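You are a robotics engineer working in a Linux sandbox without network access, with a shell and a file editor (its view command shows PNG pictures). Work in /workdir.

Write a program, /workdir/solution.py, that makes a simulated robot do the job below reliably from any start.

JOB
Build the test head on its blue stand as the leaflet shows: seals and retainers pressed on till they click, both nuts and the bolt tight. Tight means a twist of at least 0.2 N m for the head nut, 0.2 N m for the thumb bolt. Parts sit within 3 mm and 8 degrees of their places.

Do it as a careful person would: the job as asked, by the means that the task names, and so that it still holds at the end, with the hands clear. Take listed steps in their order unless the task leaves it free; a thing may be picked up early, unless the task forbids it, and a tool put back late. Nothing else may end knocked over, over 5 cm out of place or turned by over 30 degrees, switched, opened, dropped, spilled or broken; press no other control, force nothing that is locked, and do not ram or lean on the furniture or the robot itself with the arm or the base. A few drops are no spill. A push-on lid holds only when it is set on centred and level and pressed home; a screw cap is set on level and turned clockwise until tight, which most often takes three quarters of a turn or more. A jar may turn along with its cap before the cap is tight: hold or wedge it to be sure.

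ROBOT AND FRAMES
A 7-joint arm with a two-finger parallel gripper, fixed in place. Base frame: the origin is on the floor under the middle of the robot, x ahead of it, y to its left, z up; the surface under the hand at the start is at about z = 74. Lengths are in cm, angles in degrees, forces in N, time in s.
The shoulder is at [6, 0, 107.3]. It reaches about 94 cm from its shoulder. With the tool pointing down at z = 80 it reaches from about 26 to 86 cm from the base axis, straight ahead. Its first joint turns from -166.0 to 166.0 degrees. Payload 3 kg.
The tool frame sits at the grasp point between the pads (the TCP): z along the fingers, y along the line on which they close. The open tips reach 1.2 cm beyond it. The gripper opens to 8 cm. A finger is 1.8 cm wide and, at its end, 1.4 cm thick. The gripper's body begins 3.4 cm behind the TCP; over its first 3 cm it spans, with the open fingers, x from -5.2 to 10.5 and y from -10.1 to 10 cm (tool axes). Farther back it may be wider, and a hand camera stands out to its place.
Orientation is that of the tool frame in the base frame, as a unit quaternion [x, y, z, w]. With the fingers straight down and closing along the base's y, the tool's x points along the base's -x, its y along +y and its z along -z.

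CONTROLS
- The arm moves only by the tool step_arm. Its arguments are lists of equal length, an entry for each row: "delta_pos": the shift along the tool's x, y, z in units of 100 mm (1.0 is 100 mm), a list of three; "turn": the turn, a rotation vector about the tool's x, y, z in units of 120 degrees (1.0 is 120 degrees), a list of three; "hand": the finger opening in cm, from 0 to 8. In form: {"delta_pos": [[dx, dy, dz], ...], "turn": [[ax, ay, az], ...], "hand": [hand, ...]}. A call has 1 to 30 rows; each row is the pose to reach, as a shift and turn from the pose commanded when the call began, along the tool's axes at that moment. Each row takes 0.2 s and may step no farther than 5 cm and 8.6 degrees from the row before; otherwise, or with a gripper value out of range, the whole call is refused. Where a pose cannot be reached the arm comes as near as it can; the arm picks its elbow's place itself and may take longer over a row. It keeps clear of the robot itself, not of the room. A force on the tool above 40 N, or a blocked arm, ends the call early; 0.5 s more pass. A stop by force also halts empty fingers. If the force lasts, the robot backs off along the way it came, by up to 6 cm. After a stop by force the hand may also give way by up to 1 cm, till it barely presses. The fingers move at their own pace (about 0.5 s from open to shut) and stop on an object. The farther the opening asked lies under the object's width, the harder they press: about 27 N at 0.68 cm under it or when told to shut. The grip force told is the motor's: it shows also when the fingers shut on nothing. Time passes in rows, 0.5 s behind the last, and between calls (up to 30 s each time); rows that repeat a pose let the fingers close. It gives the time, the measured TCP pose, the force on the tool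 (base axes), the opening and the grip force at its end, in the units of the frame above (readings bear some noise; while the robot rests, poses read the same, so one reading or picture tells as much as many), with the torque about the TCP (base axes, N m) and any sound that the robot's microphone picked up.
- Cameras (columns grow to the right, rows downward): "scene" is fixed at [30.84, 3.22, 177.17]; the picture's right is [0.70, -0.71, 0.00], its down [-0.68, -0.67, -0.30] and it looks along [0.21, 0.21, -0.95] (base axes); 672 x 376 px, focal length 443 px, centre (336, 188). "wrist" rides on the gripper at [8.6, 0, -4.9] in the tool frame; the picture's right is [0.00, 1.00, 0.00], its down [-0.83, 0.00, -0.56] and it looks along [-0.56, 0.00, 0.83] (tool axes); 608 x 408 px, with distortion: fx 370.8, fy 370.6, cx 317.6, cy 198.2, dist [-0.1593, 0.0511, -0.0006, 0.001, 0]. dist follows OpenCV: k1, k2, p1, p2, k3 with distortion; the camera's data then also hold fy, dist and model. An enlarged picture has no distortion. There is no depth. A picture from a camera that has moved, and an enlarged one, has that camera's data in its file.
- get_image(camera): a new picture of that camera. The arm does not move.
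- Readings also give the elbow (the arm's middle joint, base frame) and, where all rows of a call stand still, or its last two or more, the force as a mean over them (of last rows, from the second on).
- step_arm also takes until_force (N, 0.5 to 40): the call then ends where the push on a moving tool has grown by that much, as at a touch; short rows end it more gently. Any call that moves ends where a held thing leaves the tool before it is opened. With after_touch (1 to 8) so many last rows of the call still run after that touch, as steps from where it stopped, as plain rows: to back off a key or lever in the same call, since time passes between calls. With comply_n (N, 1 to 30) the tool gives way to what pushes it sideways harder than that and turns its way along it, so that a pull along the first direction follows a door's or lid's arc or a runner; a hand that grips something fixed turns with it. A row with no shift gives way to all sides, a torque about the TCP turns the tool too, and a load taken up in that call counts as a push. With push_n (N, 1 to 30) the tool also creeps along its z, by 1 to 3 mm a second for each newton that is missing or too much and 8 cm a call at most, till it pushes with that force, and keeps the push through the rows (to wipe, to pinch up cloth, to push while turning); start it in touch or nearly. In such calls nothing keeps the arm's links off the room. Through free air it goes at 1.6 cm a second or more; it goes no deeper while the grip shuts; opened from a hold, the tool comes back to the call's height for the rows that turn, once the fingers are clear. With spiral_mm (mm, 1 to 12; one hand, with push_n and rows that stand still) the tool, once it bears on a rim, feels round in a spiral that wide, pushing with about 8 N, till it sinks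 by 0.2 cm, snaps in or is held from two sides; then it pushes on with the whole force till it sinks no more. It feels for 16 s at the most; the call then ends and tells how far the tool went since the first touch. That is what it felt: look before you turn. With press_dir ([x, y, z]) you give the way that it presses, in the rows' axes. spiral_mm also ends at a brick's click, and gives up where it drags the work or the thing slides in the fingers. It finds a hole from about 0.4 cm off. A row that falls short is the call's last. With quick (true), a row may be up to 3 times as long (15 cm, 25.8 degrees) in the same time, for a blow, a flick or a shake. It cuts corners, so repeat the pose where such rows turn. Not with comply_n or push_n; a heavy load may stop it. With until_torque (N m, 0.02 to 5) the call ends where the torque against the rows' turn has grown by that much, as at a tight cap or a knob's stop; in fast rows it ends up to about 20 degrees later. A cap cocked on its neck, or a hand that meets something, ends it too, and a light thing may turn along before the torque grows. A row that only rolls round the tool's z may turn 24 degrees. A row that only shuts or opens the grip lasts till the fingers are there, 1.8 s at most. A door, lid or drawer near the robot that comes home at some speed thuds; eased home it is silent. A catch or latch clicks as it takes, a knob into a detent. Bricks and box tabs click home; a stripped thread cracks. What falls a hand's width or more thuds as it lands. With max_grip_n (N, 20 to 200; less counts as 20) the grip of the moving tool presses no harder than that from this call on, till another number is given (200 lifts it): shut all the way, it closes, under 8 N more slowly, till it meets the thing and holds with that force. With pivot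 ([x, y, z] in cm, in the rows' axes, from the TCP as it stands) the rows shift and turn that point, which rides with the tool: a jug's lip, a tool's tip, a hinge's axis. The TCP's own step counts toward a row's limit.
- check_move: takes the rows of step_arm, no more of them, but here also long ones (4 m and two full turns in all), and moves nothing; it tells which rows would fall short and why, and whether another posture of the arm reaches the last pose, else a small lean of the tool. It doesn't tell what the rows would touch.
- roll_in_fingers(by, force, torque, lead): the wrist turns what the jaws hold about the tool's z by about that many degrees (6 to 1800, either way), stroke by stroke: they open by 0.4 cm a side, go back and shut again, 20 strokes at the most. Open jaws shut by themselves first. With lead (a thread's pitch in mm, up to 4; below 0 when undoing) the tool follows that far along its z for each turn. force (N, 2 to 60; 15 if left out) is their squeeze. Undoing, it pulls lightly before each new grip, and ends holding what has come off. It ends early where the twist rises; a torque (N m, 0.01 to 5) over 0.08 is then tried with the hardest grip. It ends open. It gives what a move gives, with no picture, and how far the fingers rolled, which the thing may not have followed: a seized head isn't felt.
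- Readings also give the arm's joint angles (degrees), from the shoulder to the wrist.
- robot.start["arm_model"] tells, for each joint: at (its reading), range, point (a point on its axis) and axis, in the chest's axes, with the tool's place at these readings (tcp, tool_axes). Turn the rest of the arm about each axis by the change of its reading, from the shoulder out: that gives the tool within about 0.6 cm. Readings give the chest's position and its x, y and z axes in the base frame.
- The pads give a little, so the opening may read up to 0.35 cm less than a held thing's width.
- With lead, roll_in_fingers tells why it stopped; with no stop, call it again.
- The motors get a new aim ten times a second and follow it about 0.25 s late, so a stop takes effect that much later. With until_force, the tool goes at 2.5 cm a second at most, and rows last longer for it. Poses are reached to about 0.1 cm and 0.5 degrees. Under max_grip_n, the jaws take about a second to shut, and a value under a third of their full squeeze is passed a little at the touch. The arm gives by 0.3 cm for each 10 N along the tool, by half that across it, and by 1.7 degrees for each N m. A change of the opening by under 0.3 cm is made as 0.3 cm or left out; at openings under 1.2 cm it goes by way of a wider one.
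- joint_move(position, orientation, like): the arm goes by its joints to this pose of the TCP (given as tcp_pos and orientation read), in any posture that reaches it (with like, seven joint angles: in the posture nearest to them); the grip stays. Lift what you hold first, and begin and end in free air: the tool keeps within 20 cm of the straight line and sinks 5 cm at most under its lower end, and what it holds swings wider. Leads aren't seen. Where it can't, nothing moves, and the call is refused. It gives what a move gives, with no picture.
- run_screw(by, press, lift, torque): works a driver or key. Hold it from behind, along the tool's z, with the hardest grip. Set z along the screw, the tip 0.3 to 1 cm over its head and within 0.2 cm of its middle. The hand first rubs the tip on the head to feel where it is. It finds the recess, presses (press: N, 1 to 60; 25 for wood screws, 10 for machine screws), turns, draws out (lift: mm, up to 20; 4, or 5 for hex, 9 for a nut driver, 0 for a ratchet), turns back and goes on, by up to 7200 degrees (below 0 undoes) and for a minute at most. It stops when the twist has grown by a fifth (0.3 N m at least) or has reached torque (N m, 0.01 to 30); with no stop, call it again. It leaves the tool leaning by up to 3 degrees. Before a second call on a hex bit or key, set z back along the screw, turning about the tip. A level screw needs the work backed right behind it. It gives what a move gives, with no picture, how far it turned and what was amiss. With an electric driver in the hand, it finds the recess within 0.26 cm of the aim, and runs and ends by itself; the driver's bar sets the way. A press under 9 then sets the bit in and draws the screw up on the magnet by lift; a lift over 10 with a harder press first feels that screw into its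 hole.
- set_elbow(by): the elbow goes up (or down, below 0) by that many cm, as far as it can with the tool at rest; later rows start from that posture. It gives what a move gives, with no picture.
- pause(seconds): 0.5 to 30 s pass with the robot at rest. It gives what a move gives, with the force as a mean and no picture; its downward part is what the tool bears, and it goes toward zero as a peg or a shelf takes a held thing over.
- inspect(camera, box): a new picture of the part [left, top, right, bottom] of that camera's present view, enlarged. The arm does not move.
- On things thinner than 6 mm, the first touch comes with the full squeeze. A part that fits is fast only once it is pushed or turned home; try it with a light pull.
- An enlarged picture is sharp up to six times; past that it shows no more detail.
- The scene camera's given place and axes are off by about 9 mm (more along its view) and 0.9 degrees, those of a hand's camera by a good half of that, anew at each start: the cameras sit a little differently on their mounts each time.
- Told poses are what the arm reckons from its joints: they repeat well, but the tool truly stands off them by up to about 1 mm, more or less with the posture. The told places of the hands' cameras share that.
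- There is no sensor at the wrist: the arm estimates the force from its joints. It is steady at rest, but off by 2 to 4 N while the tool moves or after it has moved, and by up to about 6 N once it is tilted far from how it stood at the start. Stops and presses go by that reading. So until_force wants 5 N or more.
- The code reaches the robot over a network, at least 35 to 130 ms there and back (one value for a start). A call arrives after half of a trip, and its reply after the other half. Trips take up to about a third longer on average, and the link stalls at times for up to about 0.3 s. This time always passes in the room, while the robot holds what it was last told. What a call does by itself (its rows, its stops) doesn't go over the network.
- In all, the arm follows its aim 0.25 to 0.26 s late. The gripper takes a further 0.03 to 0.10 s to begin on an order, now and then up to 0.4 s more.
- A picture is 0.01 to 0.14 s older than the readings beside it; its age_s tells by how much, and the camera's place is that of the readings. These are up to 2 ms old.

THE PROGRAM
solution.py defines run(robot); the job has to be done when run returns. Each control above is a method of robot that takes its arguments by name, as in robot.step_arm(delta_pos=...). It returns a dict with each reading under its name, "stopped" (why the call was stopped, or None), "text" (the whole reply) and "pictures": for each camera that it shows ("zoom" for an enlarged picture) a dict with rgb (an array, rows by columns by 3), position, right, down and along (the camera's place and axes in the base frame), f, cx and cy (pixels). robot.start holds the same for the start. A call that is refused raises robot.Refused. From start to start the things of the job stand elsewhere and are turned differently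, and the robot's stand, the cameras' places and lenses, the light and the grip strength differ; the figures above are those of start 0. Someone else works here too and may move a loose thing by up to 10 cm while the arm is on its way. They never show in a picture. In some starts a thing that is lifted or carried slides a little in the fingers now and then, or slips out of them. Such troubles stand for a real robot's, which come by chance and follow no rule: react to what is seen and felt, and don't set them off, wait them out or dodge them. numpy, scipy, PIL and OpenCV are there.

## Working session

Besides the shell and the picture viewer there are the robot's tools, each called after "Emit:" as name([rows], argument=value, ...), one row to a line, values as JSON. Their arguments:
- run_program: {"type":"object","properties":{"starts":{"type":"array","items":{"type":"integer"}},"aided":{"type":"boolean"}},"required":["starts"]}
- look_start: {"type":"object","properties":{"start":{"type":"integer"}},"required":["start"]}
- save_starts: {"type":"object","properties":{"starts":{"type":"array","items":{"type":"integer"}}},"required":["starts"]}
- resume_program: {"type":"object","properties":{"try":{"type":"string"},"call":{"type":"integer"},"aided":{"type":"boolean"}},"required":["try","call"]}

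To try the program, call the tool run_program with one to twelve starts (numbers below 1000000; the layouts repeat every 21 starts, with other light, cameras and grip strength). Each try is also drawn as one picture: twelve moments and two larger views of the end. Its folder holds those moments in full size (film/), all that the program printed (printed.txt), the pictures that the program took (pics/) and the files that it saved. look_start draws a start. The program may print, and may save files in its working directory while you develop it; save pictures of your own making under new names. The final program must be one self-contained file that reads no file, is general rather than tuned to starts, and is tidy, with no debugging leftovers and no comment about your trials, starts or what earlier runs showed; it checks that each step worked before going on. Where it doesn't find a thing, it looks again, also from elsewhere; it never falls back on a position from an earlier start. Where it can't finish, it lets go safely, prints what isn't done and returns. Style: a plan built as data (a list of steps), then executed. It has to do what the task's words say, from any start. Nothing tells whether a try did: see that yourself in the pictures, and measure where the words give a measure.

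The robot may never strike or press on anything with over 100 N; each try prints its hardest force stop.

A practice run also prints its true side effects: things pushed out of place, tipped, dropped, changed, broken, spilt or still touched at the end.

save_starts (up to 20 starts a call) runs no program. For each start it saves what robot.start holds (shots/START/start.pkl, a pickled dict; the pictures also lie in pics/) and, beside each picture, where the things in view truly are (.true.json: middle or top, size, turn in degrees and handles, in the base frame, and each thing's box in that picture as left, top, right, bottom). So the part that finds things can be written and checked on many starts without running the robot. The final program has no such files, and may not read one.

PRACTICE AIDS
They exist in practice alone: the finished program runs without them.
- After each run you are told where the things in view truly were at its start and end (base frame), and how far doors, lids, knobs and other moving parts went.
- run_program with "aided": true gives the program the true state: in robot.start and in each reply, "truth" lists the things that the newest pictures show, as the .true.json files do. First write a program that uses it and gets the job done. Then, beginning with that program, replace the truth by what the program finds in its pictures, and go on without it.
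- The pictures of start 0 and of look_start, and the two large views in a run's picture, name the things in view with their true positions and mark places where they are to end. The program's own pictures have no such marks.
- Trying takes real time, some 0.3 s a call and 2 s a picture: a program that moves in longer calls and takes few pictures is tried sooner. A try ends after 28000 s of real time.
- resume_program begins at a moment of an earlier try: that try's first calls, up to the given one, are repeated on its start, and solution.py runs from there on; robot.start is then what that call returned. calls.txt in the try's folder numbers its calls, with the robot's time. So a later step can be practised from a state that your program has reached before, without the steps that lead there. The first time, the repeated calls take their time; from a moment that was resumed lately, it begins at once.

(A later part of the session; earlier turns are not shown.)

```bash
cd /workdir; cat src/f_scene.py src/g_eye.py src/h_parts_finding.py
```

```text
# ---------------------------------------------------------------- what stands where, and ways round it

class Scene:
    """The things on the bench, as far as they are known."""
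    HALF = 120

    def __init__(self):
        self.things = []
        self.stand = self.board = self.leaflet = None
        self.hues = []          # the colours of the bench and of the board
        self.bare = np.zeros((2 * self.HALF,) * 2, bool)    # the square centimetres where bench has been seen
        self.footings = []      # points at which things have been seen to stand

    def add(self, kind, frame, loose=True):
        self.things.append(Thing(kind, frame, loose))
        return self.things[-1]

    def remove(self, thing):
        self.things = [other for other in self.things if other is not thing]

    def loose(self, kind=None):
        return [thing for thing in self.things if thing.loose and kind in (None, thing.kind)]

    def assembly(self):
        """The stand and the parts that are built in."""
        return [thing for thing in self.things if not thing.loose and thing not in (self.board, self.leaflet)]

    def merit(self, part):
        """A part's merit, lessened if all of its kind are known to be elsewhere."""
        others = sum(other.kind is part.kind and other.score > part.score - 0.1
                     and norm(other.middle - part.middle) > max(1.5, 0.6 * part.kind.size) for other in self.loose())
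        built = sum(other.kind is part.kind for other in self.assembly())
        return part.merit - 0.2 * (others + built >= part.kind.count)

    def floor(self, points):
        """The height of the level surface under each point."""
        height = np.full(points.shape[:-1], BENCH)
        for thing in self.things:
            if thing.kind.decks and not thing.loose:
                x, y, _ = np.moveaxis(apply(inv(thing.pose), points), -1, 0)
                for mid_x, mid_y, half_x, half_y, top in thing.kind.decks:
                    height[(abs(x - mid_x) < half_x) & (abs(y - mid_y) < half_y)] = thing.pose[2, 3] + top
        return height

    def meeting(self, eye, point):
        """Where the line from the eye through the point comes down to just over the floor."""
        line = point + np.outer(np.arange(BENCH + 9, BENCH, -0.1) - point[2], (eye - point) / (eye - point)[2])
        return line[np.argmax(line[:, 2] < self.floor(line) + 0.55)]

    def cells(self, points):
        """Indices of the square centimetres under these points."""
        return tuple(np.clip(points[:, :2].round() + self.HALF, 0, 2 * self.HALF - 1).astype(int).T)

    def solid(self):
        """The square centimetres that must be bench, as they lie between things that stood on it."""
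        rim = cv2.convexHull(np.array(self.cells(np.array(self.footings))[::-1], np.int32).T.copy())
        return cv2.fillConvexPoly(np.zeros(self.bare.shape, np.uint8), rim, 1)

    def spots(self, near, radius):
        """Free places on the bench that the arm reaches with ease, each with a cost; the best first."""
        free = cv2.morphologyEx(self.bare.astype(np.uint8), cv2.MORPH_CLOSE, disc(1))
        for thing in self.things:
            free[self.cells(thing.skin)] = 0
        room = cv2.distanceTransform(free, cv2.DIST_L2, 5)
        doubt = cv2.distanceTransform(1 - cv2.erode(self.solid(), disc(radius / 2)), cv2.DIST_L2, 5)
        points = np.argwhere((room > radius + 2) & (doubt < 20)) - self.HALF
        points = np.c_[points, np.full(len(points), BENCH)]
        costs = (norm(points - near, axis=1) / 40 + np.maximum(0, radius + 8 - room[self.cells(points)]) / 3
                 + np.maximum(0, abs(norm(points[:, :2], axis=1) - 56) - 9) / 4 + doubt[self.cells(points)] / 5)
        found = []
        while len(points) and len(found) < 8:
            found.append((points[costs.argmin()], costs.min()))
            apart = norm(points - found[-1][0], axis=1) > 5
            points, costs = points[apart], costs[apart]
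        return found

    def keeps_off(self, forearms):
        """Which of these places of the forearm touch neither the bench nor anything on it."""
        points = np.concatenate([thing.skin[::5] for thing in self.things] + [-Z[None] * 100])
        distances = KDTree(points).query(forearms, distance_upper_bound=2 * FOREARM_RADIUS)[0]
        return np.minimum(distances, forearms[..., 2] - BENCH).min(1) > FOREARM_RADIUS

    def screen(self, eye, point, radius, *skipped):
        """The things that may hide some of what lies within radius of the point."""
        way, found = unit(eye - point), Shape()
        for thing in self.things:
            if thing not in skipped:
                skin = thing.skin - point
                ahead = skin @ way
                if (norm(skin - np.outer(ahead, way), axis=1)[ahead > -radius] < radius + 0.5).any():
                    found += thing.shape
        return found


class Obstacles:
    """Tells how far the hand keeps from a set of things and from the bench."""
    FAR = 2.5

    def __init__(self, scene, *skipped, floor=True, aim=None):
        self.floor = scene.floor if floor else lambda points: 0
        special = {aim: (0, 0.2), scene.leaflet: (0.4, 0.4)}
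        found = [(thing.skin, special.get(thing, (0.1, 0.55) if thing.loose else (0, 0)))
                 for thing in scene.things if thing not in skipped]
        if scene.board in scene.things:
            found.append((apply(scene.board.pose, BOARD_PEGS.skin()), (0.12, 0.12)))
        self.skins, self.margins = zip(*found, (-Z[None] * 100, (0, 0)))    # margins: for the fingers, for the body
        self.lows = np.array([skin.min(0) for skin in self.skins]) - self.FAR - 1
        self.highs = np.array([skin.max(0) for skin in self.skins]) + self.FAR + 1

    def clearance(self, hand, tool):
        """The least distance of a shape of hulls, riding on the tool, from anything; FAR at most."""
        placed = hand.at(tool).solids
        corners = [apply(frame, solid.corners) for solid, frame in placed]
        every = np.concatenate(corners)
        least = min(self.FAR, (every[:, 2] - self.floor(every)).min())
        for (solid, frame), box in zip(placed, corners):
            low, high, body = box.min(0), box.max(0), int(solid.corners[:, 2].max() < -3)
            for index in np.flatnonzero(((high > self.lows) & (low < self.highs)).all(1)):
                skin, margin = self.skins[index], self.margins[index][body]
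                reach = max(least, 0) + margin
                near = skin[((skin > low - reach) & (skin < high + reach)).all(1)]
                if len(near):
                    least = min(least, solid.distances(apply(inv(frame), near)).min() - margin)
        return least

    def along(self, hand, waypoints, enough=0.0):
        """The least clearance on the way through the waypoints; gives up once it is below enough."""
        least = self.clearance(hand, waypoints[0])
        for a, b in zip(waypoints, waypoints[1:]):
            length = norm(b[:3, 3] - a[:3, 3]) + norm(rotvec(b[:3, :3] @ a[:3, :3].T)) / 5
            count = int(length / 1.2) + 1
            for k in range(count):
                if least < enough:
                    return least
                least = min(least, self.clearance(hand, between(a, b, (k + 1) / count)))
        return least


class Mover:
    """Takes the hand, and what it holds, round the things of the scene."""

    def __init__(self, arm, scene):
        self.arm, self.scene = arm, scene

    def route(self, goal, hand, obstacles):
        """Waypoints up, across and down to the goal, no higher than is needed; or None."""
        arm, start = self.arm, self.arm.tool
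        needed = [min(0.6, obstacles.clearance(hand, end) - 0.12) for end in (start, goal)]
        lower, upper = sorted((start[2, 3], goal[2, 3]))
        heights = [(start[2, 3], goal[2, 3])] + [(max(start[2, 3], h), max(goal[2, 3], h)) for h in
                                                 np.r_[lower + 3:upper:4, upper + np.array([0, 2, 4, 7, 10, 14, 20, 27])]]
        for first, last in heights:
            ends = [shifted(start, Z * (first - start[2, 3])), shifted(goal, Z * (last - goal[2, 3]))]
            joints, room = arm.chain.solve(ends)
            if room[1] < 0:
                continue
            joints[0, 6] = arm.joints[6] + wrap(joints[0, 6] - arm.joints[6])
            shares = np.linspace(0, 1, int(abs(joints[1] - joints[0]).max() / 12) + 2)
            postures = joints[0] + np.outer(shares, joints[1] - joints[0])
            if not self.scene.keeps_off(arm.chain.forearm(postures[1:])).all():
                continue
            across = arm.chain.forward(postures)[0]
            errors = offset(ends[0], across[0]), offset(ends[1], across[-1])
            across = [nudged(point, (1 - share) * errors[0] + share * errors[1]) for point, share in zip(across, shares)]
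            free = min(1.2, *[max(0.6, obstacles.clearance(hand, end)) - 0.12 for end in (start, goal)])
            free = free if (first, last) == heights[0] else 1.2
            if (obstacles.along(hand, across, free) >= free
                    and obstacles.along(hand, [start, ends[0]], needed[0]) >= needed[0]
                    and obstacles.along(hand, [ends[1], goal], needed[1]) >= needed[1]):
                return across
        return None

    def go(self, goal, load=None, opening=None):
        """Brings the tool to the goal; load is the thing in the fingers, with its pose in tool axes."""
        arm = self.arm
        opening = arm.opening if opening is None else opening
        hand = BODY + fingers(arm.gap)
        if load:
            hand += Shape((load.kind.shape.wrapping(), load.pose))
        elif abs(opening - arm.gap) > 0.2:
            hand += fingers(opening)
        obstacles = Obstacles(self.scene, load)
        found = self.route(goal, hand, obstacles)
        if not found:
            raise Trouble('there is no free way for the hand')
        arm.opening = opening
        stopped = arm.follow(found + [goal])['stopped']
        if abs(arm.joints[2]) > 20 and not (stopped or load) and obstacles.clearance(hand, goal) > 2:
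            arm.take_posture(goal)
        if stopped or norm(arm.tool[:3, 3] - goal[:3, 3]) > 1:
            raise Trouble(f'the hand did not get through ({stopped})')


# ---------------------------------------------------------------- the wrist camera

class Eye:
    """Takes pictures with the wrist camera and knows how that truly sits on its mount."""

    def __init__(self, arm, scene):
        self.arm, self.scene = arm, scene
        self.lens = arm.robot.start['pictures']['wrist']
        self.correction = np.eye(4)

    def aim(self, target, yaw, tilt, distance, share=0.0):
        """The tool pose that shows the target from that far, share of a focal length over the middle."""
        camera = pose(target, upright(yaw, tilt) @ MOUNT[:3, :3]) @ pose(-unit(Z - Y * share) * distance)
        return camera @ inv(MOUNT)

    def box(self, points):
        """The part of the camera's own picture that holds these points."""
        lens, size = self.lens, np.array(self.lens['rgb'].shape[1::-1])
        if points is None:
            return [0, 0, *size.tolist()]
        seen = apply(inv(self.arm.tool @ MOUNT @ self.correction), points)
        flat = np.clip(seen[:, :2] / np.maximum(seen[:, 2:], 1), -1.2, 1.2)
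        square = (flat ** 2).sum(1, keepdims=True)
        flat *= 1 + lens['dist'][0] * square + lens['dist'][1] * square ** 2
        pixels = np.clip(flat * lens['f'] + (lens['cx'], lens['cy']), 0, size)
        low, high = pixels.min(0), pixels.max(0)
        half = size / 2 * np.clip(((high - low + 6) / size).max(), 1 / 6, 1)
        middle = np.clip((low + high) / 2, half, size - half)
        return np.r_[middle - half, middle + half].round().astype(int).tolist()

    def view(self, points=None):
        """A new picture, enlarged as far as these points allow."""
        picture = self.arm.robot.inspect(camera='wrist', box=self.box(points))['pictures']['zoom']
        told = pose(picture['position'], true_axes(np.c_[picture['right'], picture['down'], picture['along']]))
        tool = told @ inv(MOUNT)
        hand = fingers(self.arm.gap).at(tool)
        centre = np.array([picture['cx'], picture['cy']]) - 0.5
        return View(picture['rgb'], picture['f'], centre, told @ self.correction, tool, hand, hand)

    def place(self, view):
        """Gives an earlier picture the camera's pose as it is known now."""
        view.frame = view.tool @ MOUNT @ self.correction
        return view

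    def calibrate(self, views, stand):
        """Finds the camera's pose on its mount, and the stand's, from pictures of the stand."""
        for reach in (0.5, 0.15, 0.08):
            sightings = []
            for view in map(self.place, views):
                start = view.seek(STAND, [stand.pose], 4 * reach, reach / 4)[0].pose
                fit = view.fit(STAND, start, stiffness(1, 2), reach=reach)
                if fit.score > 0.35:
                    spread_ = inv(fit.weight + stiffness(5, 10)) + inv(stiffness(0.04, 0.06))
                    sightings.append((view.tool @ MOUNT, inv(view.frame) @ fit.pose, np.linalg.cholesky(inv(spread_)).T))
            if len(sightings) < 3:
                raise Trouble('the stand is not seen clearly enough')
            level = pose((*stand.pose[:2, 3], BENCH), spin(Z * heading(stand.pose[:3, 0])))

            def residuals(steps):
                camera, where = nudged(np.eye(4), steps[:6]), nudged(level, steps[6:])
                errors = [root @ offset(told @ camera @ seen, where) for told, seen, root in sightings]
                return np.r_[np.concatenate(errors), steps / (0.5, 0.5, 0.8, 0.01, 0.01, 0.01, 9, 9, 0.02, 5e-4, 5e-4, 1)]

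            result = least_squares(residuals, np.zeros(12), loss='soft_l1', f_scale=2)
            self.correction, stand.pose = nudged(np.eye(4), result.x[:6]), nudged(level, result.x[6:])
        return result


# ---------------------------------------------------------------- telling parts in pictures

GREY = np.array([-0.06, -0.18])     # the hue of grey things, from that of the bench
SHADE = np.array([0.04, 0.04])      # how much warmer a surface may look in the shade
TINTS = {'red': (-15, 25), 'orange': (25, 60), 'brass': (60, 108), 'green': (115, 175)}
SEARCHES = (('orange', 2, [CARRIERS]), ('grey', 25, [HEADS]), ('red', 1.2, [SPRINGS]), ('green', 0.4, [SEALS]),
            ('brass', 0.9, [SEATS, NUTS]), ('grey', 0.35, [RETAINERS, CAPS, EXHAUST, INTAKE, BOLTS, SEATS]))


def around(points, margin):
    return (np.reshape(points, (-1, 1, 3)) + margin * np.r_[np.eye(3), -np.eye(3)]).reshape(-1, 3)


def outlines(mask, gap):
    """The outlines of a mask's patches, with gaps of so many pixels closed."""
    closed = cv2.morphologyEx(mask.astype(np.uint8), cv2.MORPH_CLOSE, disc(gap / 2))
    return cv2.findContours(closed, cv2.RETR_EXTERNAL, cv2.CHAIN_APPROX_NONE)[0]


def layers(scene, view, near):
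    """What each pixel shows: a mask for each colour, for bench and for parts, and how light it is."""
    if 'layers' not in view.maps:
        size = view.pixel_size(near)
        hue, light = view.hues(0.04 / size), view.tone[..., 1]
        bench, board = (np.minimum(norm(hue - own, axis=2), norm(hue - own - SHADE, axis=2)) < 0.07 for own in scene.hues)
        plain, width = (bench | board).astype(np.float32), (int(5 / size) | 1,) * 2
        usual = (cv2.blur(light * plain, width) + 1e-3 * np.median(light)) / (cv2.blur(plain, width) + 1e-3)
        odd = (plain == 0) | (light > usual + 0.3) | (light < usual - 0.75)
        odd = cv2.morphologyEx(odd.astype(np.uint8), cv2.MORPH_OPEN, disc(0.1 / size))
        tint = hue - scene.hues[0] - GREY
        way, strong = np.degrees(np.arctan2(tint[..., 1], tint[..., 0])), norm(tint, axis=2) > 0.42
        found = {name: strong & (way > low) & (way <= high) for name, (low, high) in TINTS.items()}
        found['coloured'] = np.any(list(found.values()), axis=0)
        found['grey'] = (odd > 0) & ~grown(found['coloured'], 0.05 / size)
        gaps = 1 - cv2.morphologyEx(odd, cv2.MORPH_CLOSE, disc(0.12 / size))
        _, labels, facts, _ = cv2.connectedComponentsWithStats(gaps, connectivity=4)
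        found['part'] = (gaps == 0) | (facts[:, cv2.CC_STAT_AREA] * size ** 2 < 4)[labels]
        view.maps['layers'] = dict(found, bench=bench & (odd == 0), board=board & (odd == 0), light=light - usual)
    return view.maps['layers']


def looks(scene, view, kind, near):
    """The picture and the shape to fit; a spring's coils are painted over, which leaves a plain outline."""
    if kind is not SPRINGS:
        return view, kind.shape
    if 'painted' not in view.maps:
        springs = outlines(layers(scene, view, near)['red'], 1.1 / view.pixel_size(near))
        view.maps['painted'] = replace(view, rgb=cv2.drawContours(view.rgb.copy(), springs, -1, (200, 0, 0), -1))
    view.maps['painted'].screen = view.screen
    return view.maps['painted'], SPRING_OUTLINE


def patches(view, mask, area):
    """The thickest point, over the bench, of each patch of at least this area (cm2); the thickest first."""
    found = []
    for outline in outlines(cv2.morphologyEx(mask.astype(np.uint8), cv2.MORPH_OPEN, np.ones((2, 2))), 3):
        if cv2.contourArea(outline) < 12:
            continue
        depth = cv2.distanceTransform(cv2.drawContours(np.zeros(mask.shape, np.uint8), [outline], -1, 1, -1),
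                                      cv2.DIST_L2, 3)
        pixel = np.argwhere(depth > 0.85 * depth.max())[:, ::-1]
        pixel = pixel[norm(pixel - pixel.mean(0), axis=1).argmin()]
        point = view.on_level(pixel, BENCH + 1)
        size = view.pixel_size(point)
        if (depth > 0).sum() * size ** 2 > area and depth.max() * size > 0.27 and view.holds(pixel, 2 * depth.max()):
            found.append((depth.max(), point))
    return [point for _, point in sorted(found, key=lambda patch: -patch[0])]


def strays(scene, view):
    """Up to six points on the stand at which the picture has many edges that belong to nothing known."""
    at = scene.stand.pose[:3, 3]
    size = view.pixel_size(at)
    decks = sum((thing.shape for thing in scene.assembly() if thing.kind.decks), Shape())
    others = sum((thing.shape for thing in scene.things if not thing.kind.decks), view.hand)
    known = view.drawing(decks.at(pose(-at)), pose(at), 0.15 / size) | grown(view.silhouette(others), 0.2 / size)
    density = cv2.GaussianBlur(view.ridges * ~known, (0, 0), 0.5 / size) * grown(view.silhouette(decks), 0.5 / size)
    found = []
    while len(found) < 6 and density.max() > 0.3 * size:
        pixel = np.unravel_index(density.argmax(), density.shape)[::-1]
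        found.append(scene.meeting(view.eye, view.on_level(pixel, BENCH)))
        cv2.circle(density, tuple(map(int, pixel)), int(1.5 / size), 0, -1)
    return found


def rests(kind, lean):
    """The turns in which a part of this kind may lie at this lean."""
    count = 1 if kind.round and lean % 180 == 0 else int(np.clip(kind.size * 6, 12, 60))
    sides = (0,) if kind.round or not lean else (0, 180, 90, 270) if lean < 90 else (180,)
    return [spin(Z * yaw) @ spin(X * lean) @ spin(Z * side) for yaw in np.arange(count) * 360 / count for side in sides]


def settled(scene, view, kind, frame):
    """The poses, along the line of sight from this one, in which the part rests on what is under it."""
    skin = apply(frame, kind.shape.skin())
    skin = skin[np.argsort(skin[:, 2])[(np.linspace(0, 0.99, 250) ** 2 * len(skin)).astype(int)]]
    way = unit(skin.mean(0) - view.eye)
    moves = np.outer(np.arange(-1.4, 1.4, 0.025), way / -way[2])
    points = skin + moves[:, None]
    gaps = (points[..., 2] - scene.floor(points)).min(1)
    found = [shifted(frame, move) for move in moves[:-1][(gaps[:-1] >= 0) & (gaps[1:] < 0)]]
    for height in np.unique(scene.floor(skin)):
        drop = skin[:, 2].min() - height
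        if abs(drop) < 1 and all(abs(frame[2, 3] - drop - other[2, 3]) > 0.15 for other in found):
            found.append(shifted(frame, way / -way[2] * drop))
    return found or [frame]


def likeness(scene, view, kind, fit):
    """How well a picture bears out a fit, by edges, by the patch that it fills and by colour; 0 to 1."""
    at = fit.pose[:3, 3]
    seen, size = layers(scene, view, at), view.pixel_size(at)
    if view.maps.get('screened', (None,))[0] is not view.screen:
        view.maps['screened'] = view.screen, grown(view.silhouette(view.screen), 0.15 / size)
    whole, clear = view.silhouette(kind.shape.at(fit.pose)), ~view.maps['screened'][1]
    inside = whole & clear if (whole & clear).sum() > 0.3 * whole.sum() else whole
    if inside.sum() < 50:
        return 0.0
    beside = grown(whole, 0.45 / size) & ~whole & clear
    painted, shape = looks(scene, view, kind, at)
    explained = painted.explained(shape, fit.pose, grown(whole, 0.1 / size) & (inside | beside))
    if kind.colour in TINTS:
        glaring = kind.colour == 'brass' and np.median(seen['light'][inside]) > 0.2
        colour = min(1, 0.45 + 2.5 * seen[kind.colour][inside].mean() + 0.4 * glaring)
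    else:
        colour = min(1, 1.35 - seen['coloured'][inside].mean())
        thick = view.silhouette(Shape(slab(1.4, 1.4, -1, 1)).at(fit.pose @ pose(kind.thickest))) if kind.shank else whole
        for zone, name in ((inside & thick, kind.colour), (inside & ~thick, kind.shank)):
            if zone.sum() > 30:
                light = np.median(seen['light'][zone])
                colour *= np.clip(0.6 - light if name == 'black' else 1.5 + light, 0.55, 1)
    alone = 1 - seen['part'][beside].sum() / (beside.sum() + 0.3 * whole.sum())
    return np.sqrt(fit.score * explained * alone) * seen['part'][inside].mean() ** 0.25 * colour


def fit_resting(scene, view, kind, guesses, radius, tries=1):
    """The best fit of a part that rests near one of these poses."""
    grain = max(0.05, radius / 14, kind.size / 40 * (len(guesses) > 1))
    painted, shape = looks(scene, view, kind, guesses[0][:3, 3])
    best, axes = Fit(guesses[0]), []
    for found in painted.seek(shape, guesses, radius, grain, level=True):
        if len(axes) == tries or any(angle(found.pose[:3, 0], axis) < min(40, 100 / kind.size) for axis in axes):
            continue
        axes.append(found.pose[:3, 0])
        level = abs(found.pose[2, 2]) > 0.9998
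        hold = stiffness((1, 1, 0.03), (0.2, 0.2, 10)) if level else stiffness((1, 1, 0.05 * kind.size), 12)
        rough = painted.fit(shape, found.pose, hold, reach=max(2 * grain, 0.1 if level else 0.25))
        for start in settled(scene, view, kind, rough.pose):
            fit = painted.fit(shape, start, hold + stiffness((9, 9, 0.05), 90), reach=0.08)
            propped = abs(fit.pose[2, 2]) > 0.1     # neither level nor on its side, which is rare
            fit.score = likeness(scene, view, kind, fit) * (1 if level or kind.size > 4 else 0.82 if propped else 0.96)
            best = fit if fit.score > best.score else best
    return best


def identify(scene, view, kind, point):
    """The best fit of a part of this kind, in any way it may lie, whose thickest place is seen at the point."""
    radius = 0.25 + 0.5 * min(kind.size, 6) if kind.core is None else 1.3
    pixel, best = view.project(point), Fit(pose(point))
    for floor in np.unique(scene.floor(around(point, 0.9))):
        for lean in kind.leans:
            guesses = []
            for turn in rests(kind, lean):
                height = -((kind.shape.skin() - kind.thickest) @ turn[2]).min()
                guesses.append(pose(view.on_level(pixel, floor + height) - turn @ kind.thickest, turn))
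            fit = fit_resting(scene, view, kind, guesses, radius, 4 if lean == 90 and kind.size < 3 else 2)
            best = fit if fit.score > best.score else best
    return best
```

```bash
cd /workdir; cat src/h_sight.py
```

```text
# ---------------------------------------------------------------- finding and measuring things

SURVEY = ((30, -6), (38, 14), (2, 12), (-30, 10), (-30, -8), (0, -8))       # in the stand's axes
FARTHER = ((16, 2), (-16, 2), (55, -5), (-50, 0), (55, 22), (-40, 25), (25, 28), (15, -18), (-15, -18))


def standing(at, yaw):
    return pose((at[0], at[1], BENCH), spin(Z * yaw))


def on_bench():
    """The hold of a thing that stands level: it may only slide and turn."""
    return stiffness((3, 3, 0.02), (0.1, 0.1, 10))


def find_blue(view, shape, areas, yaws):
    """The best fit of a blue fixture among the blue patches of a picture."""
    best = Fit(np.eye(4))
    for level in (0.15, 0.4, 0.65):
        blue = (view.tone[..., 2] - view.tone[..., 0] > level).astype(np.uint8)
        for contour in cv2.findContours(blue, cv2.RETR_EXTERNAL, cv2.CHAIN_APPROX_SIMPLE)[0]:
            middle, sides, turn = cv2.minAreaRect(view.on_level(contour[:, 0], BENCH + 1)[:, :2].astype(np.float32))
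            if areas[0] < sides[0] * sides[1] < areas[1] and norm(middle) < 110:
                guesses = [standing(middle, yaw) for yaw in yaws(middle, turn + 90 * (sides[0] < sides[1]))]
                for found in view.seek(shape, guesses, 4, 0.35, level=True)[:1]:
                    fit = view.fit(shape, found.pose, stiffness((3, 3, 0.5), (0.5, 0.5, 10)), reach=0.6)
                    middle_seen = view.holds(view.project(fit.pose[:3, 3]), 40)
                    best = fit if middle_seen and fit.score > best.score else best
    return best


class Sight:
    """Finds the fixtures and the parts, and keeps the scene up to date."""

    def __init__(self, arm, scene, mover):
        self.arm, self.scene, self.mover, self.eye = arm, scene, mover, Eye(arm, scene)
        self.blanks = []        # places that looked like a part from afar, but not from near
        self.hint = None        # where a part went missing

    # viewpoints

    def look_from(self, camera, yaw, tilt):
        self.mover.go(pose(camera, upright(yaw, tilt) @ MOUNT[:3, :3]) @ inv(MOUNT))
        return self.eye.view()

    def look_down(self, point, distance=38, turn=0):
        """A whole picture from above the point, or as nearly above it as the arm reaches; or None."""
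        obstacles = Obstacles(self.scene)
        tools = [self.eye.aim(point, heading(point) + turn, tilt, distance, 0.12) for tilt in range(26, -30, -9)]
        for tool, room in zip(tools, self.arm.chain.solve(tools)[1]):
            if room > 3 and obstacles.clearance(BODY + fingers(OPEN), tool) > 2:
                self.mover.go(tool, opening=OPEN)
                return self.eye.view()
        return None

    def face(self, part, distance):
        """Brings the camera to where it sees a part slantwise and unhidden, from a new side; tells if it could."""
        arm, middle = self.arm, part.middle
        ways = [(heading(middle) + turn, tilt) for turn in range(-180, 180, 30) for tilt in (0, 14, -14)]
        tools = [self.eye.aim(middle, yaw, tilt, distance, 0.12) for yaw, tilt in ways]
        joints, room = arm.chain.solve(tools)
        obstacles, points = Obstacles(self.scene), part.skin[::len(part.skin) // 30 + 1]
        ranked = []
        for i in np.flatnonzero(room > 3):
            eye = (tools[i] @ MOUNT)[:3, 3]
            hidden = self.scene.screen(eye, middle, part.kind.size / 2, part).hides(points, eye, 0.3).mean()
            again = sum(angle(eye - middle, other - middle) < 35 for other in part.eyes[-3:])
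            ranked.append((4 * hidden + 3 * again + abs(ways[i][1]) / 30 + abs(joints[i, 6]) / 200
                           + abs(joints[i, 6] - arm.joints[6]) / 400, i))
        for _, i in sorted(ranked):
            if obstacles.clearance(BODY + fingers(OPEN), tools[i]) > 1.5:
                self.mover.go(tools[i], opening=OPEN)
                part.eyes.append((tools[i] @ MOUNT)[:3, 3])
                return True
        return False

    def close_view(self, points, margin, *skipped):
        """An enlarged picture of what lies within margin of the points; the skipped things hide nothing."""
        middle = (points.min(0) + points.max(0)) / 2
        view = self.eye.view(around(points, margin)).coarse(middle)
        radius = norm(points - middle, axis=1).max() + margin
        view.screen = view.hand + self.scene.screen(view.eye, middle, radius, *skipped)
        return view

    # the fixtures

    def find_stand(self):
        def facing_robot(middle, yaw):
            return [yaw + 180 * (abs(wrap(yaw + 90 - heading(middle))) > 90) + more for more in range(-9, 10, 3)]

        first = heading(self.arm.tool[:3, 3])
        for more in (0, -35, 35, -70, 70, -105, 105, -140, 140):
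            yaw = np.clip(wrap(first + more), -150, 150)
            view = self.look_from(spin(Z * yaw) @ (50, 0, BENCH + 52), yaw, 18)
            fit = find_blue(view, STAND, (150, 380), facing_robot)
            if fit.score > 0.55:
                return self.scene.add(STANDS, standing(fit.pose[:3, 3], heading(fit.pose[:3, 0])), loose=False)
        raise Trouble('the stand is not to be seen')

    def find_leaflet(self, view):
        guesses = [self.scene.stand.pose @ pose(Y * 22, spin(Z * yaw)) for yaw in np.arange(-24, 25, 1.5)]
        rough = [found for x in (-10, 0, 10) for found in
                 view.seek(LEAFLET, [shifted(guess, guess[:3, 0] * x) for guess in guesses], 9, 0.6, level=True)[:2]]
        fits = [view.fit(LEAFLET, view.seek(LEAFLET, [found.pose], 3, 0.3, level=True)[0].pose, on_bench(), reach=1)
                for found in rough]
        return max(fits, key=lambda fit: fit.score).pose

    def find_board(self):
        def any_side(_, yaw):
            return [yaw + side + more for side in (0, 90, 180, 270) for more in (-3, 0, 3)]

        scene = self.scene
        for place in ((28, 0, 0), (-28, 0, 0), (45, 5, 0), (0, 0, 0), (35, 18, 0), (-45, 5, 0)):
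            view = self.look_down(apply(scene.stand.pose, place), 44)
            if view:
                fit = find_blue(view, BOARD, (400, 900), any_side)
                fit = view.fit(BOARD, standing(fit.pose[:3, 3], heading(fit.pose[:3, 0])), on_bench(), reach=0.6)
                trace('board', '%.2f' % fit.score, fit.pose[:3, 3], heading(fit.pose[:3, 0]))
                if fit.score > 0.45:
                    scene.remove(scene.board)
                    scene.board = scene.add(BOARDS, standing(fit.pose[:3, 3], heading(fit.pose[:3, 0])), loose=False)
                    scene.hues[1:] = [np.median(view.hues(1)[view.silhouette(scene.board.shape)], 0)]
                    return
        raise Trouble('the kitting board is not to be seen')

    def set_up(self):
        """Finds the stand, the leaflet and the board, and how the camera sits."""
        scene, eye = self.scene, self.eye
        scene.things = []
        stand = scene.stand = self.find_stand()
        yaw = heading(stand.pose[:3, 1])
        wide = self.look_from(apply(stand.pose, (0, -6, 52)), yaw, 0)
        scene.leaflet = scene.add(LEAFLETS, self.find_leaflet(wide), loose=False)
        views = []
        for turn, tilt, distance in ((0, 22, 27), (-85, 0, 27), (0, -8, 30), (85, 0, 27), (160, 0, 27), (90, 25, 26)):
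            self.mover.go(eye.aim(apply(stand.pose, Z * 3), yaw + turn, tilt, distance, 0.1))
            views.append(eye.view(stand.skin))
        eye.calibrate(views, stand)
        scene.leaflet.pose = self.find_leaflet(eye.place(wide))
        hues, covered = wide.hues(2), grown(wide.silhouette(stand.shape + scene.leaflet.shape + wide.hand), 8)
        near = (norm(wide.ground(BENCH) - stand.pose[:3, 3], axis=2) < 20) & ~covered & (hues.sum(2) > -0.1)
        scene.hues = [np.median(hues[near], 0)]
        self.find_board()
        scene.footings = [point for thing in scene.things for point in thing.skin[::5] if point[2] < BENCH + 1]

    # loose parts

    def tell(self, point, kinds, *skipped):
        """What part, of one of these kinds, is seen at the point; or None."""
        found, views = [], {}
        for kind in kinds:
            if sum(thing.kind is kind for thing in self.scene.assembly()) == kind.count:
                continue
            margin = 2.6 if kind.size < 4 else 10.5
            if margin not in views:
                views[margin] = self.close_view(point[None], margin, *skipped)
            fit = identify(self.scene, views[margin], kind, point)
            found.append(Thing(kind, fit.pose, score=fit.score))
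            if fit.score > 0.7:
                break
        if found: trace('   tell', point[:2], *['%s %.2f/%.0f' % (p.kind.name.split()[-1], p.score, p.lean) for p in found])
        return max([part for part in found if part.score > part.kind.least], key=self.scene.merit, default=None)

    def bench_in(self, view, seen, covered):
        """Which pixels of a whole picture look at the bench, or at things on it; notes where it is bare."""
        scene, ground = self.scene, view.ground(BENCH)
        known = cv2.erode(scene.solid() | scene.bare, disc(2))
        known = known[scene.cells(ground.reshape(-1, 3))].reshape(covered.shape) > 0
        steps = norm(cv2.morphologyEx(cv2.GaussianBlur(view.tone, (0, 0), 1.2), cv2.MORPH_GRADIENT, disc(2)), axis=2)
        count, labels = cv2.connectedComponents((~grown(~seen['bench'] | covered | (steps > 0.13), 2)).astype(np.uint8))
        bench = (np.bincount(labels[known & (labels > 0)], minlength=count) > 200)[labels]
        near = (norm(ground[..., :2], axis=2) < 105) & (norm(ground - view.eye, axis=2) < 70)
        scene.bare[scene.cells(ground[bench & near])] = True
        inside = np.zeros(covered.shape, np.uint8)
        if (bench | known).any():
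            cv2.fillConvexPoly(inside, cv2.convexHull(cv2.findNonZero((bench | known).astype(np.uint8))), 1)
        return near & grown(inside, 2)

    def scan(self, view):
        """Drops the parts that a whole picture shows to be gone, and adds those that are new."""
        scene, middle = self.scene, view.on_level(view.centre, BENCH)
        seen, edge = layers(scene, view, middle), 0.35 / view.pixel_size(middle)
        masks = {thing: view.silhouette(BOARD_PEGS.at(thing.pose) if thing is scene.board else thing.shape)
                 for thing in scene.things}
        hand = view.silhouette(view.hand)
        for part in scene.loose():
            own = masks[part] & ~np.any([mask for thing, mask in masks.items() if thing is not part] + [hand], axis=0)
            if (view.holds(view.project(part.skin)).all() and own.sum() > 0.7 * masks[part].sum()
                    and seen['part'][own].mean() < 0.15):
                self.miss(part)
        covered = grown(hand, 3 * edge) | grown(masks[scene.leaflet], 2.5 * edge)
        inside = self.bench_in(view, seen, covered | masks[scene.stand]) & ~covered
        for colour, area, kinds in SEARCHES:
            unknown = inside & seen[colour]
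            for thing in scene.things:
                if colour == 'grey' or not thing.kind.decks or thing is scene.board:
                    unknown &= ~grown(masks[thing], edge)
            for point in patches(view, unknown, area)[:8]:
                point, pixel = scene.meeting(view.eye, point), view.project(point).round().astype(int)
                if not unknown[pixel[1], pixel[0]] and any(masks[p][pixel[1], pixel[0]] for p in scene.loose()):
                    continue
                if any(tried is kinds and norm(point - blank) < 1 for blank, tried in self.blanks):
                    continue
                part = self.tell(point, kinds)
                if part and self.admit(part):
                    masks[part] = view.silhouette(part.shape)
                    unknown &= ~grown(masks[part], edge)
                else:
                    self.blanks.append((point, kinds))

    def admit(self, part):
        """Takes a newly seen part into the scene, in the stead of what was thought to be there."""
        scene, kind = self.scene, part.kind
        if any(thing.kind is kind and norm(thing.middle - part.middle) < 1.5 for thing in scene.assembly()):
            return False
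        for other in scene.loose():
            if norm(other.middle - part.middle) < (max(1, 0.6 * kind.size) if other.kind is kind else 1):
                scene.remove(other)
        scene.things.append(part)
        spare = max(0, sum(thing.kind is kind for thing in scene.things) - kind.count)
        for other in sorted(scene.loose(kind), key=lambda other: other.score)[:spare]:
            if other.merit < 0.5:
                scene.remove(other)
        if part.merit > 0.6:
            scene.footings.append(part.middle)
        return part in scene.things

    def miss(self, part):
        trace('missed', part.kind.name, part.middle)
        self.scene.remove(part)
        self.hint = part.middle

    def survey(self):
        for x, y in SURVEY:
            view = self.look_down(apply(self.scene.stand.pose, (x, y, 0)))
            if view:
                self.scan(view)

    def comb(self, kind, turn):
        """Looks for a grey part on the stand itself, where it does not stand out by its colour."""
        scene = self.scene
        if kind.colour in TINTS or scene.loose(kind) or not self.look_down(scene.stand.middle, 30, turn):
            return
        for point in strays(scene, self.close_view(scene.stand.skin, 1, *scene.assembly())):
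            part = self.tell(point, [kind])
            if part and part.merit > 0.45 and self.admit(part):
                return

    def search(self, kind):
        """Looks about, wider and wider and from several sides, till a promising part of this kind is known."""
        scene = self.scene
        places = [apply(scene.stand.pose, (x, y, 0)) for x, y in SURVEY + FARTHER]
        views = [(place, 38, 0) for place in places] + [(place, 30, turn) for turn in (80, -80) for place in places[:8]]
        if self.hint is not None:
            hint = np.r_[self.hint[:2], BENCH]
            views[:len(SURVEY)] = sorted(views[:len(SURVEY)], key=lambda view: norm(view[0] - hint))
            views = [(hint, 36, 0), (hint, 30, 100), (hint, 30, -100)] + views
        for count, (place, distance, turn) in enumerate(views):
            if any(part.failures < 4 for part in scene.loose(kind)):
                return
            if count % 5 == 0:
                self.blanks = []
            if count % 10 == 9:     # it may have been taken for something else
                scene.things = [thing for thing in scene.things if not thing.loose or thing.score > 0.55]
            view = self.look_down(place, distance, turn)
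            if view:
                self.scan(view)
            if count in (2, 8, 13, 18):
                self.comb(kind, wrap(count * 45))
        if not scene.loose(kind):
            raise Trouble(f'no {kind.name} is to be seen')
        for part in scene.loose(kind):
            part.failures = 0

    def measure(self, part, least):
        """Puts a resting part's pose right, unless it is hidden from here; drops the part if it is gone."""
        scene, kind = self.scene, part.kind
        view = self.close_view(part.skin, 1.2, part)
        if view.screen.hides(part.skin[::7], view.eye).mean() > 0.5:
            trace('hidden', kind.name)
            return True
        fit = fit_resting(scene, view, kind, [part.pose], 0.9)
        if fit.score < (0.75 if kind.size < 4 else 0.4):
            other = identify(scene, view, kind, apply(part.pose, kind.thickest))
            near = norm(apply(other.pose, kind.middle) - part.middle) < kind.size
            fit = other if near and other.score > fit.score + 0.02 else fit
        trace('measure', kind.name, '%.2f' % fit.score, fit.pose[:3, 3] - part.pose[:3, 3], 'lean %.0f' % angle(fit.pose[:3, 2], Z), check(kind, fit.pose))
        if fit.score < least:
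            self.miss(part)
        else:
            part.pose, part.score = fit.pose, fit.score
        return fit.score >= least

    def follow_board(self, view):
        """Puts the board's place right, if this picture shows that it has been pushed."""
        board = self.scene.board
        if view.holds(view.project(board.skin)).mean() > 0.5:
            starts = (board.pose, view.seek(BOARD, [board.pose], 3, 0.15, level=True)[0].pose)
            kept, moved = (view.fit(BOARD, start, stiffness(more, more), reach=0.3) for start, more in zip(starts, (0.002, 1)))
            trace('   board %.2f %.2f' % (kept.score, moved.score), offset(moved.pose, board.pose)[:3])
            if moved.score > max(0.45, kept.score + 0.15):
                board.pose = standing(moved.pose[:3, 3], heading(moved.pose[:3, 0]))

    def examine(self, part):
        """Looks at a loose part and at what is round it; tells whether it is there, and of the kind thought."""
        if not self.face(part, 27):
            self.miss(part)
            return False
        view = self.eye.view()
        self.follow_board(view)
        if self.measure(part, part.kind.least - 0.03) and part.score < 0.55:
            rivals = next(kinds for _, _, kinds in SEARCHES if part.kind in kinds)
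            other = self.tell(apply(part.pose, part.kind.thickest), [k for k in rivals if k is not part.kind], part)
            if other and self.scene.merit(other) > self.scene.merit(part) + 0.03:
                self.miss(part)
                self.admit(other)
        self.scan(view)
        return part in self.scene.things

    # parts in the fingers and on the stand

    def drift(self, view, near, *skipped):
        """The small move that takes the assembly from its known place to where this picture shows it."""
        things = [thing for thing in self.scene.assembly() if thing.kind is not SPRINGS and thing not in skipped]
        shape = sum((thing.shape for thing in things), Shape()).at(pose(-near))
        hiding = self.scene.screen(view.eye, near, 8, *things)
        fit = replace(view, screen=view.screen + hiding).fit(shape, pose(near), stiffness((0.1, 0.1, 0.05), 0.08))
        trace('   drift %.2f' % fit.score, fit.pose[:3, 3] - near)
        return fit.pose @ pose(-near)

    def measure_held(self, part, view):
        """Puts right how the part sits in the fingers; its pose is in tool axes."""
        expected = view.tool @ part.pose
        view, shape = looks(self.scene, view, part.kind, expected[:3, 3])
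        shape, axes = shape.at(part.pose), view.tool[:3, :3]
        hold = stiffness((0.15, 0.06, 0.15), (0.8, 3, 1), axes)
        depth = np.r_[unit(apply(expected, part.kind.middle) - view.eye), 0, 0, 0]
        guesses = [view.tool @ pose(rot=spin(Y * turn)) for turn in (0, -3, 3, -6, 6, -10, 10, -15, 15)]
        starts = [view.tool] + [found.pose for found in view.seek(shape, guesses, 0.8, 0.04)[:2]]
        fits = [view.fit(shape, start, hold + np.outer(depth, depth) / 0.02 ** 2, view.tool, reach=0.1) for start in starts]
        fit = max(fits, key=lambda fit: fit.score + 0.03 * (fit is fits[0]))
        slid = norm(fit.pose[:3, 3] - view.tool[:3, 3])
        if slid > (0.35 if part.kind is SPRINGS else 0.15):
            fit = view.fit(shape, fit.pose, hold, view.tool, reach=0.1)
        elif part.kind is SPRINGS and angle(fit.pose[:3, 2], axes[:, 2]) < 5:
            fit.pose = view.tool    # the ends of its coil are too uneven to tell so small a move
        step = offset(inv(view.tool) @ fit.pose, np.eye(4))
        part.pose = inv(view.tool) @ fit.pose @ part.pose
        trace('   held', part.kind.name, *['%.2f' % f.score for f in fits], 'slid %.2f' % slid, step[:3], np.degrees(step[3:]), check(part.kind, view.tool @ part.pose))
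        return fit.score

    def measure_bolt(self, bolt):
        """Puts right how the bolt sits in the fingers: its knob may have slid, and its tip swung about that."""
        def seen(height, around_it):
            frame = self.arm.tool @ bolt.pose @ pose(Z * height)
            view, shape = self.close_view(apply(frame, around_it), 1.6), BOLT.at(pose(-Z * height))
            view.screen = view.hand
            start = view.seek(shape, [frame], 1.1, 0.03)[0].pose
            fit = view.fit(shape, start, stiffness((0.1, 0.1, 0.003), 0.2, view.frame[:3, :3]), reach=0.06)
            trace('   bolt', '%.2f' % fit.score, apply(inv(view.tool), fit.pose[:3, 3]) - apply(bolt.pose, Z * height))
            return apply(inv(view.tool), fit.pose[:3, 3]), apply(inv(view.tool), view.eye), fit.score

        length = BOLTS.core
        knob, _, knob_score = seen(length, [-Z * 0.8, Z * 0.2])
        bolt.pose = shifted(bolt.pose, knob - apply(bolt.pose, Z * length))
        tip, eye, tip_score = seen(0, [Z * 0, Z * 1])
        tips = tip + np.outer(np.arange(-3, 3, 0.01), unit(tip - eye))
        tip = tips[abs(norm(tips - knob, axis=1) - length).argmin()]
        turn = swing(bolt.pose[:3, 2], knob - tip)
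        bolt.pose = pose(knob, turn) @ pose(-knob) @ bolt.pose
        trace('   swung', rotvec(turn), check(BOLTS, self.arm.tool @ bolt.pose))
        return min(knob_score, tip_score)

    def height(self, part, axis, above):
        """How high the foot is of a part that stands on this axis, by its portion above that height; or None."""
        shape = part.kind.shape
        view = self.close_view(apply(part.pose, shape.skin()[shape.skin()[:, 2] > above]), 0.6, part)
        guess = pose((*axis, part.pose[2, 3]), part.pose[:3, :3])
        found = view.seek(shape, [shifted(guess, -Z * drop) for drop in (0, 0.15, 0.3)], 0.15, 0.03)[0].pose
        fit = view.fit(shape, found, stiffness((0.005, 0.005, 0.3), 0.1), guess, reach=0.08)
        trace('   height %.2f' % fit.score)
        return fit.pose[2, 3] if fit.score > 0.4 else None

    def on_axis(self, kind, target, heights, *skipped):
        """The best fit of a part that sits over its place on the stand, at about one of these heights."""
        skin = apply(target, kind.shape.skin())
        view = self.close_view(np.r_[skin + Z * min(heights), skin + Z * max(heights)], 1.5, *skipped)
        screen, view.screen = view.screen, view.hand + kind.shape.at(target)
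        drift = self.drift(view, target[:3, 3], *skipped)
        view.screen, target = screen, drift @ target
        painted, shape = looks(self.scene, view, kind, target[:3, 3])
        guesses = [target @ pose(Z * height) for height in heights]
        fits = [painted.fit(shape, start, stiffness((0.05, 0.05, 0.4), (2, 2, 1)),
                            pose((*target[:2, 3], start[2, 3]), target[:3, :3]), reach=0.15)
                for start in guesses[:1] + [found.pose for found in painted.seek(shape, guesses, 0.3, 0.04)[:2]]]
        likes = [likeness(self.scene, view, kind, fit) for fit in fits]
        best = fits[np.argmax(likes)]
        best.score *= min(1, max(likes) / 0.3)
        trace('   on axis', kind.name, '%.2f %.2f' % (best.score, max(likes)), apply(inv(target), best.pose[:3, 3]), 'lean %.1f' % angle(best.pose[:3, 2], Z), check(kind, best.pose))
        return replace(best, pose=inv(drift) @ best.pose)
```

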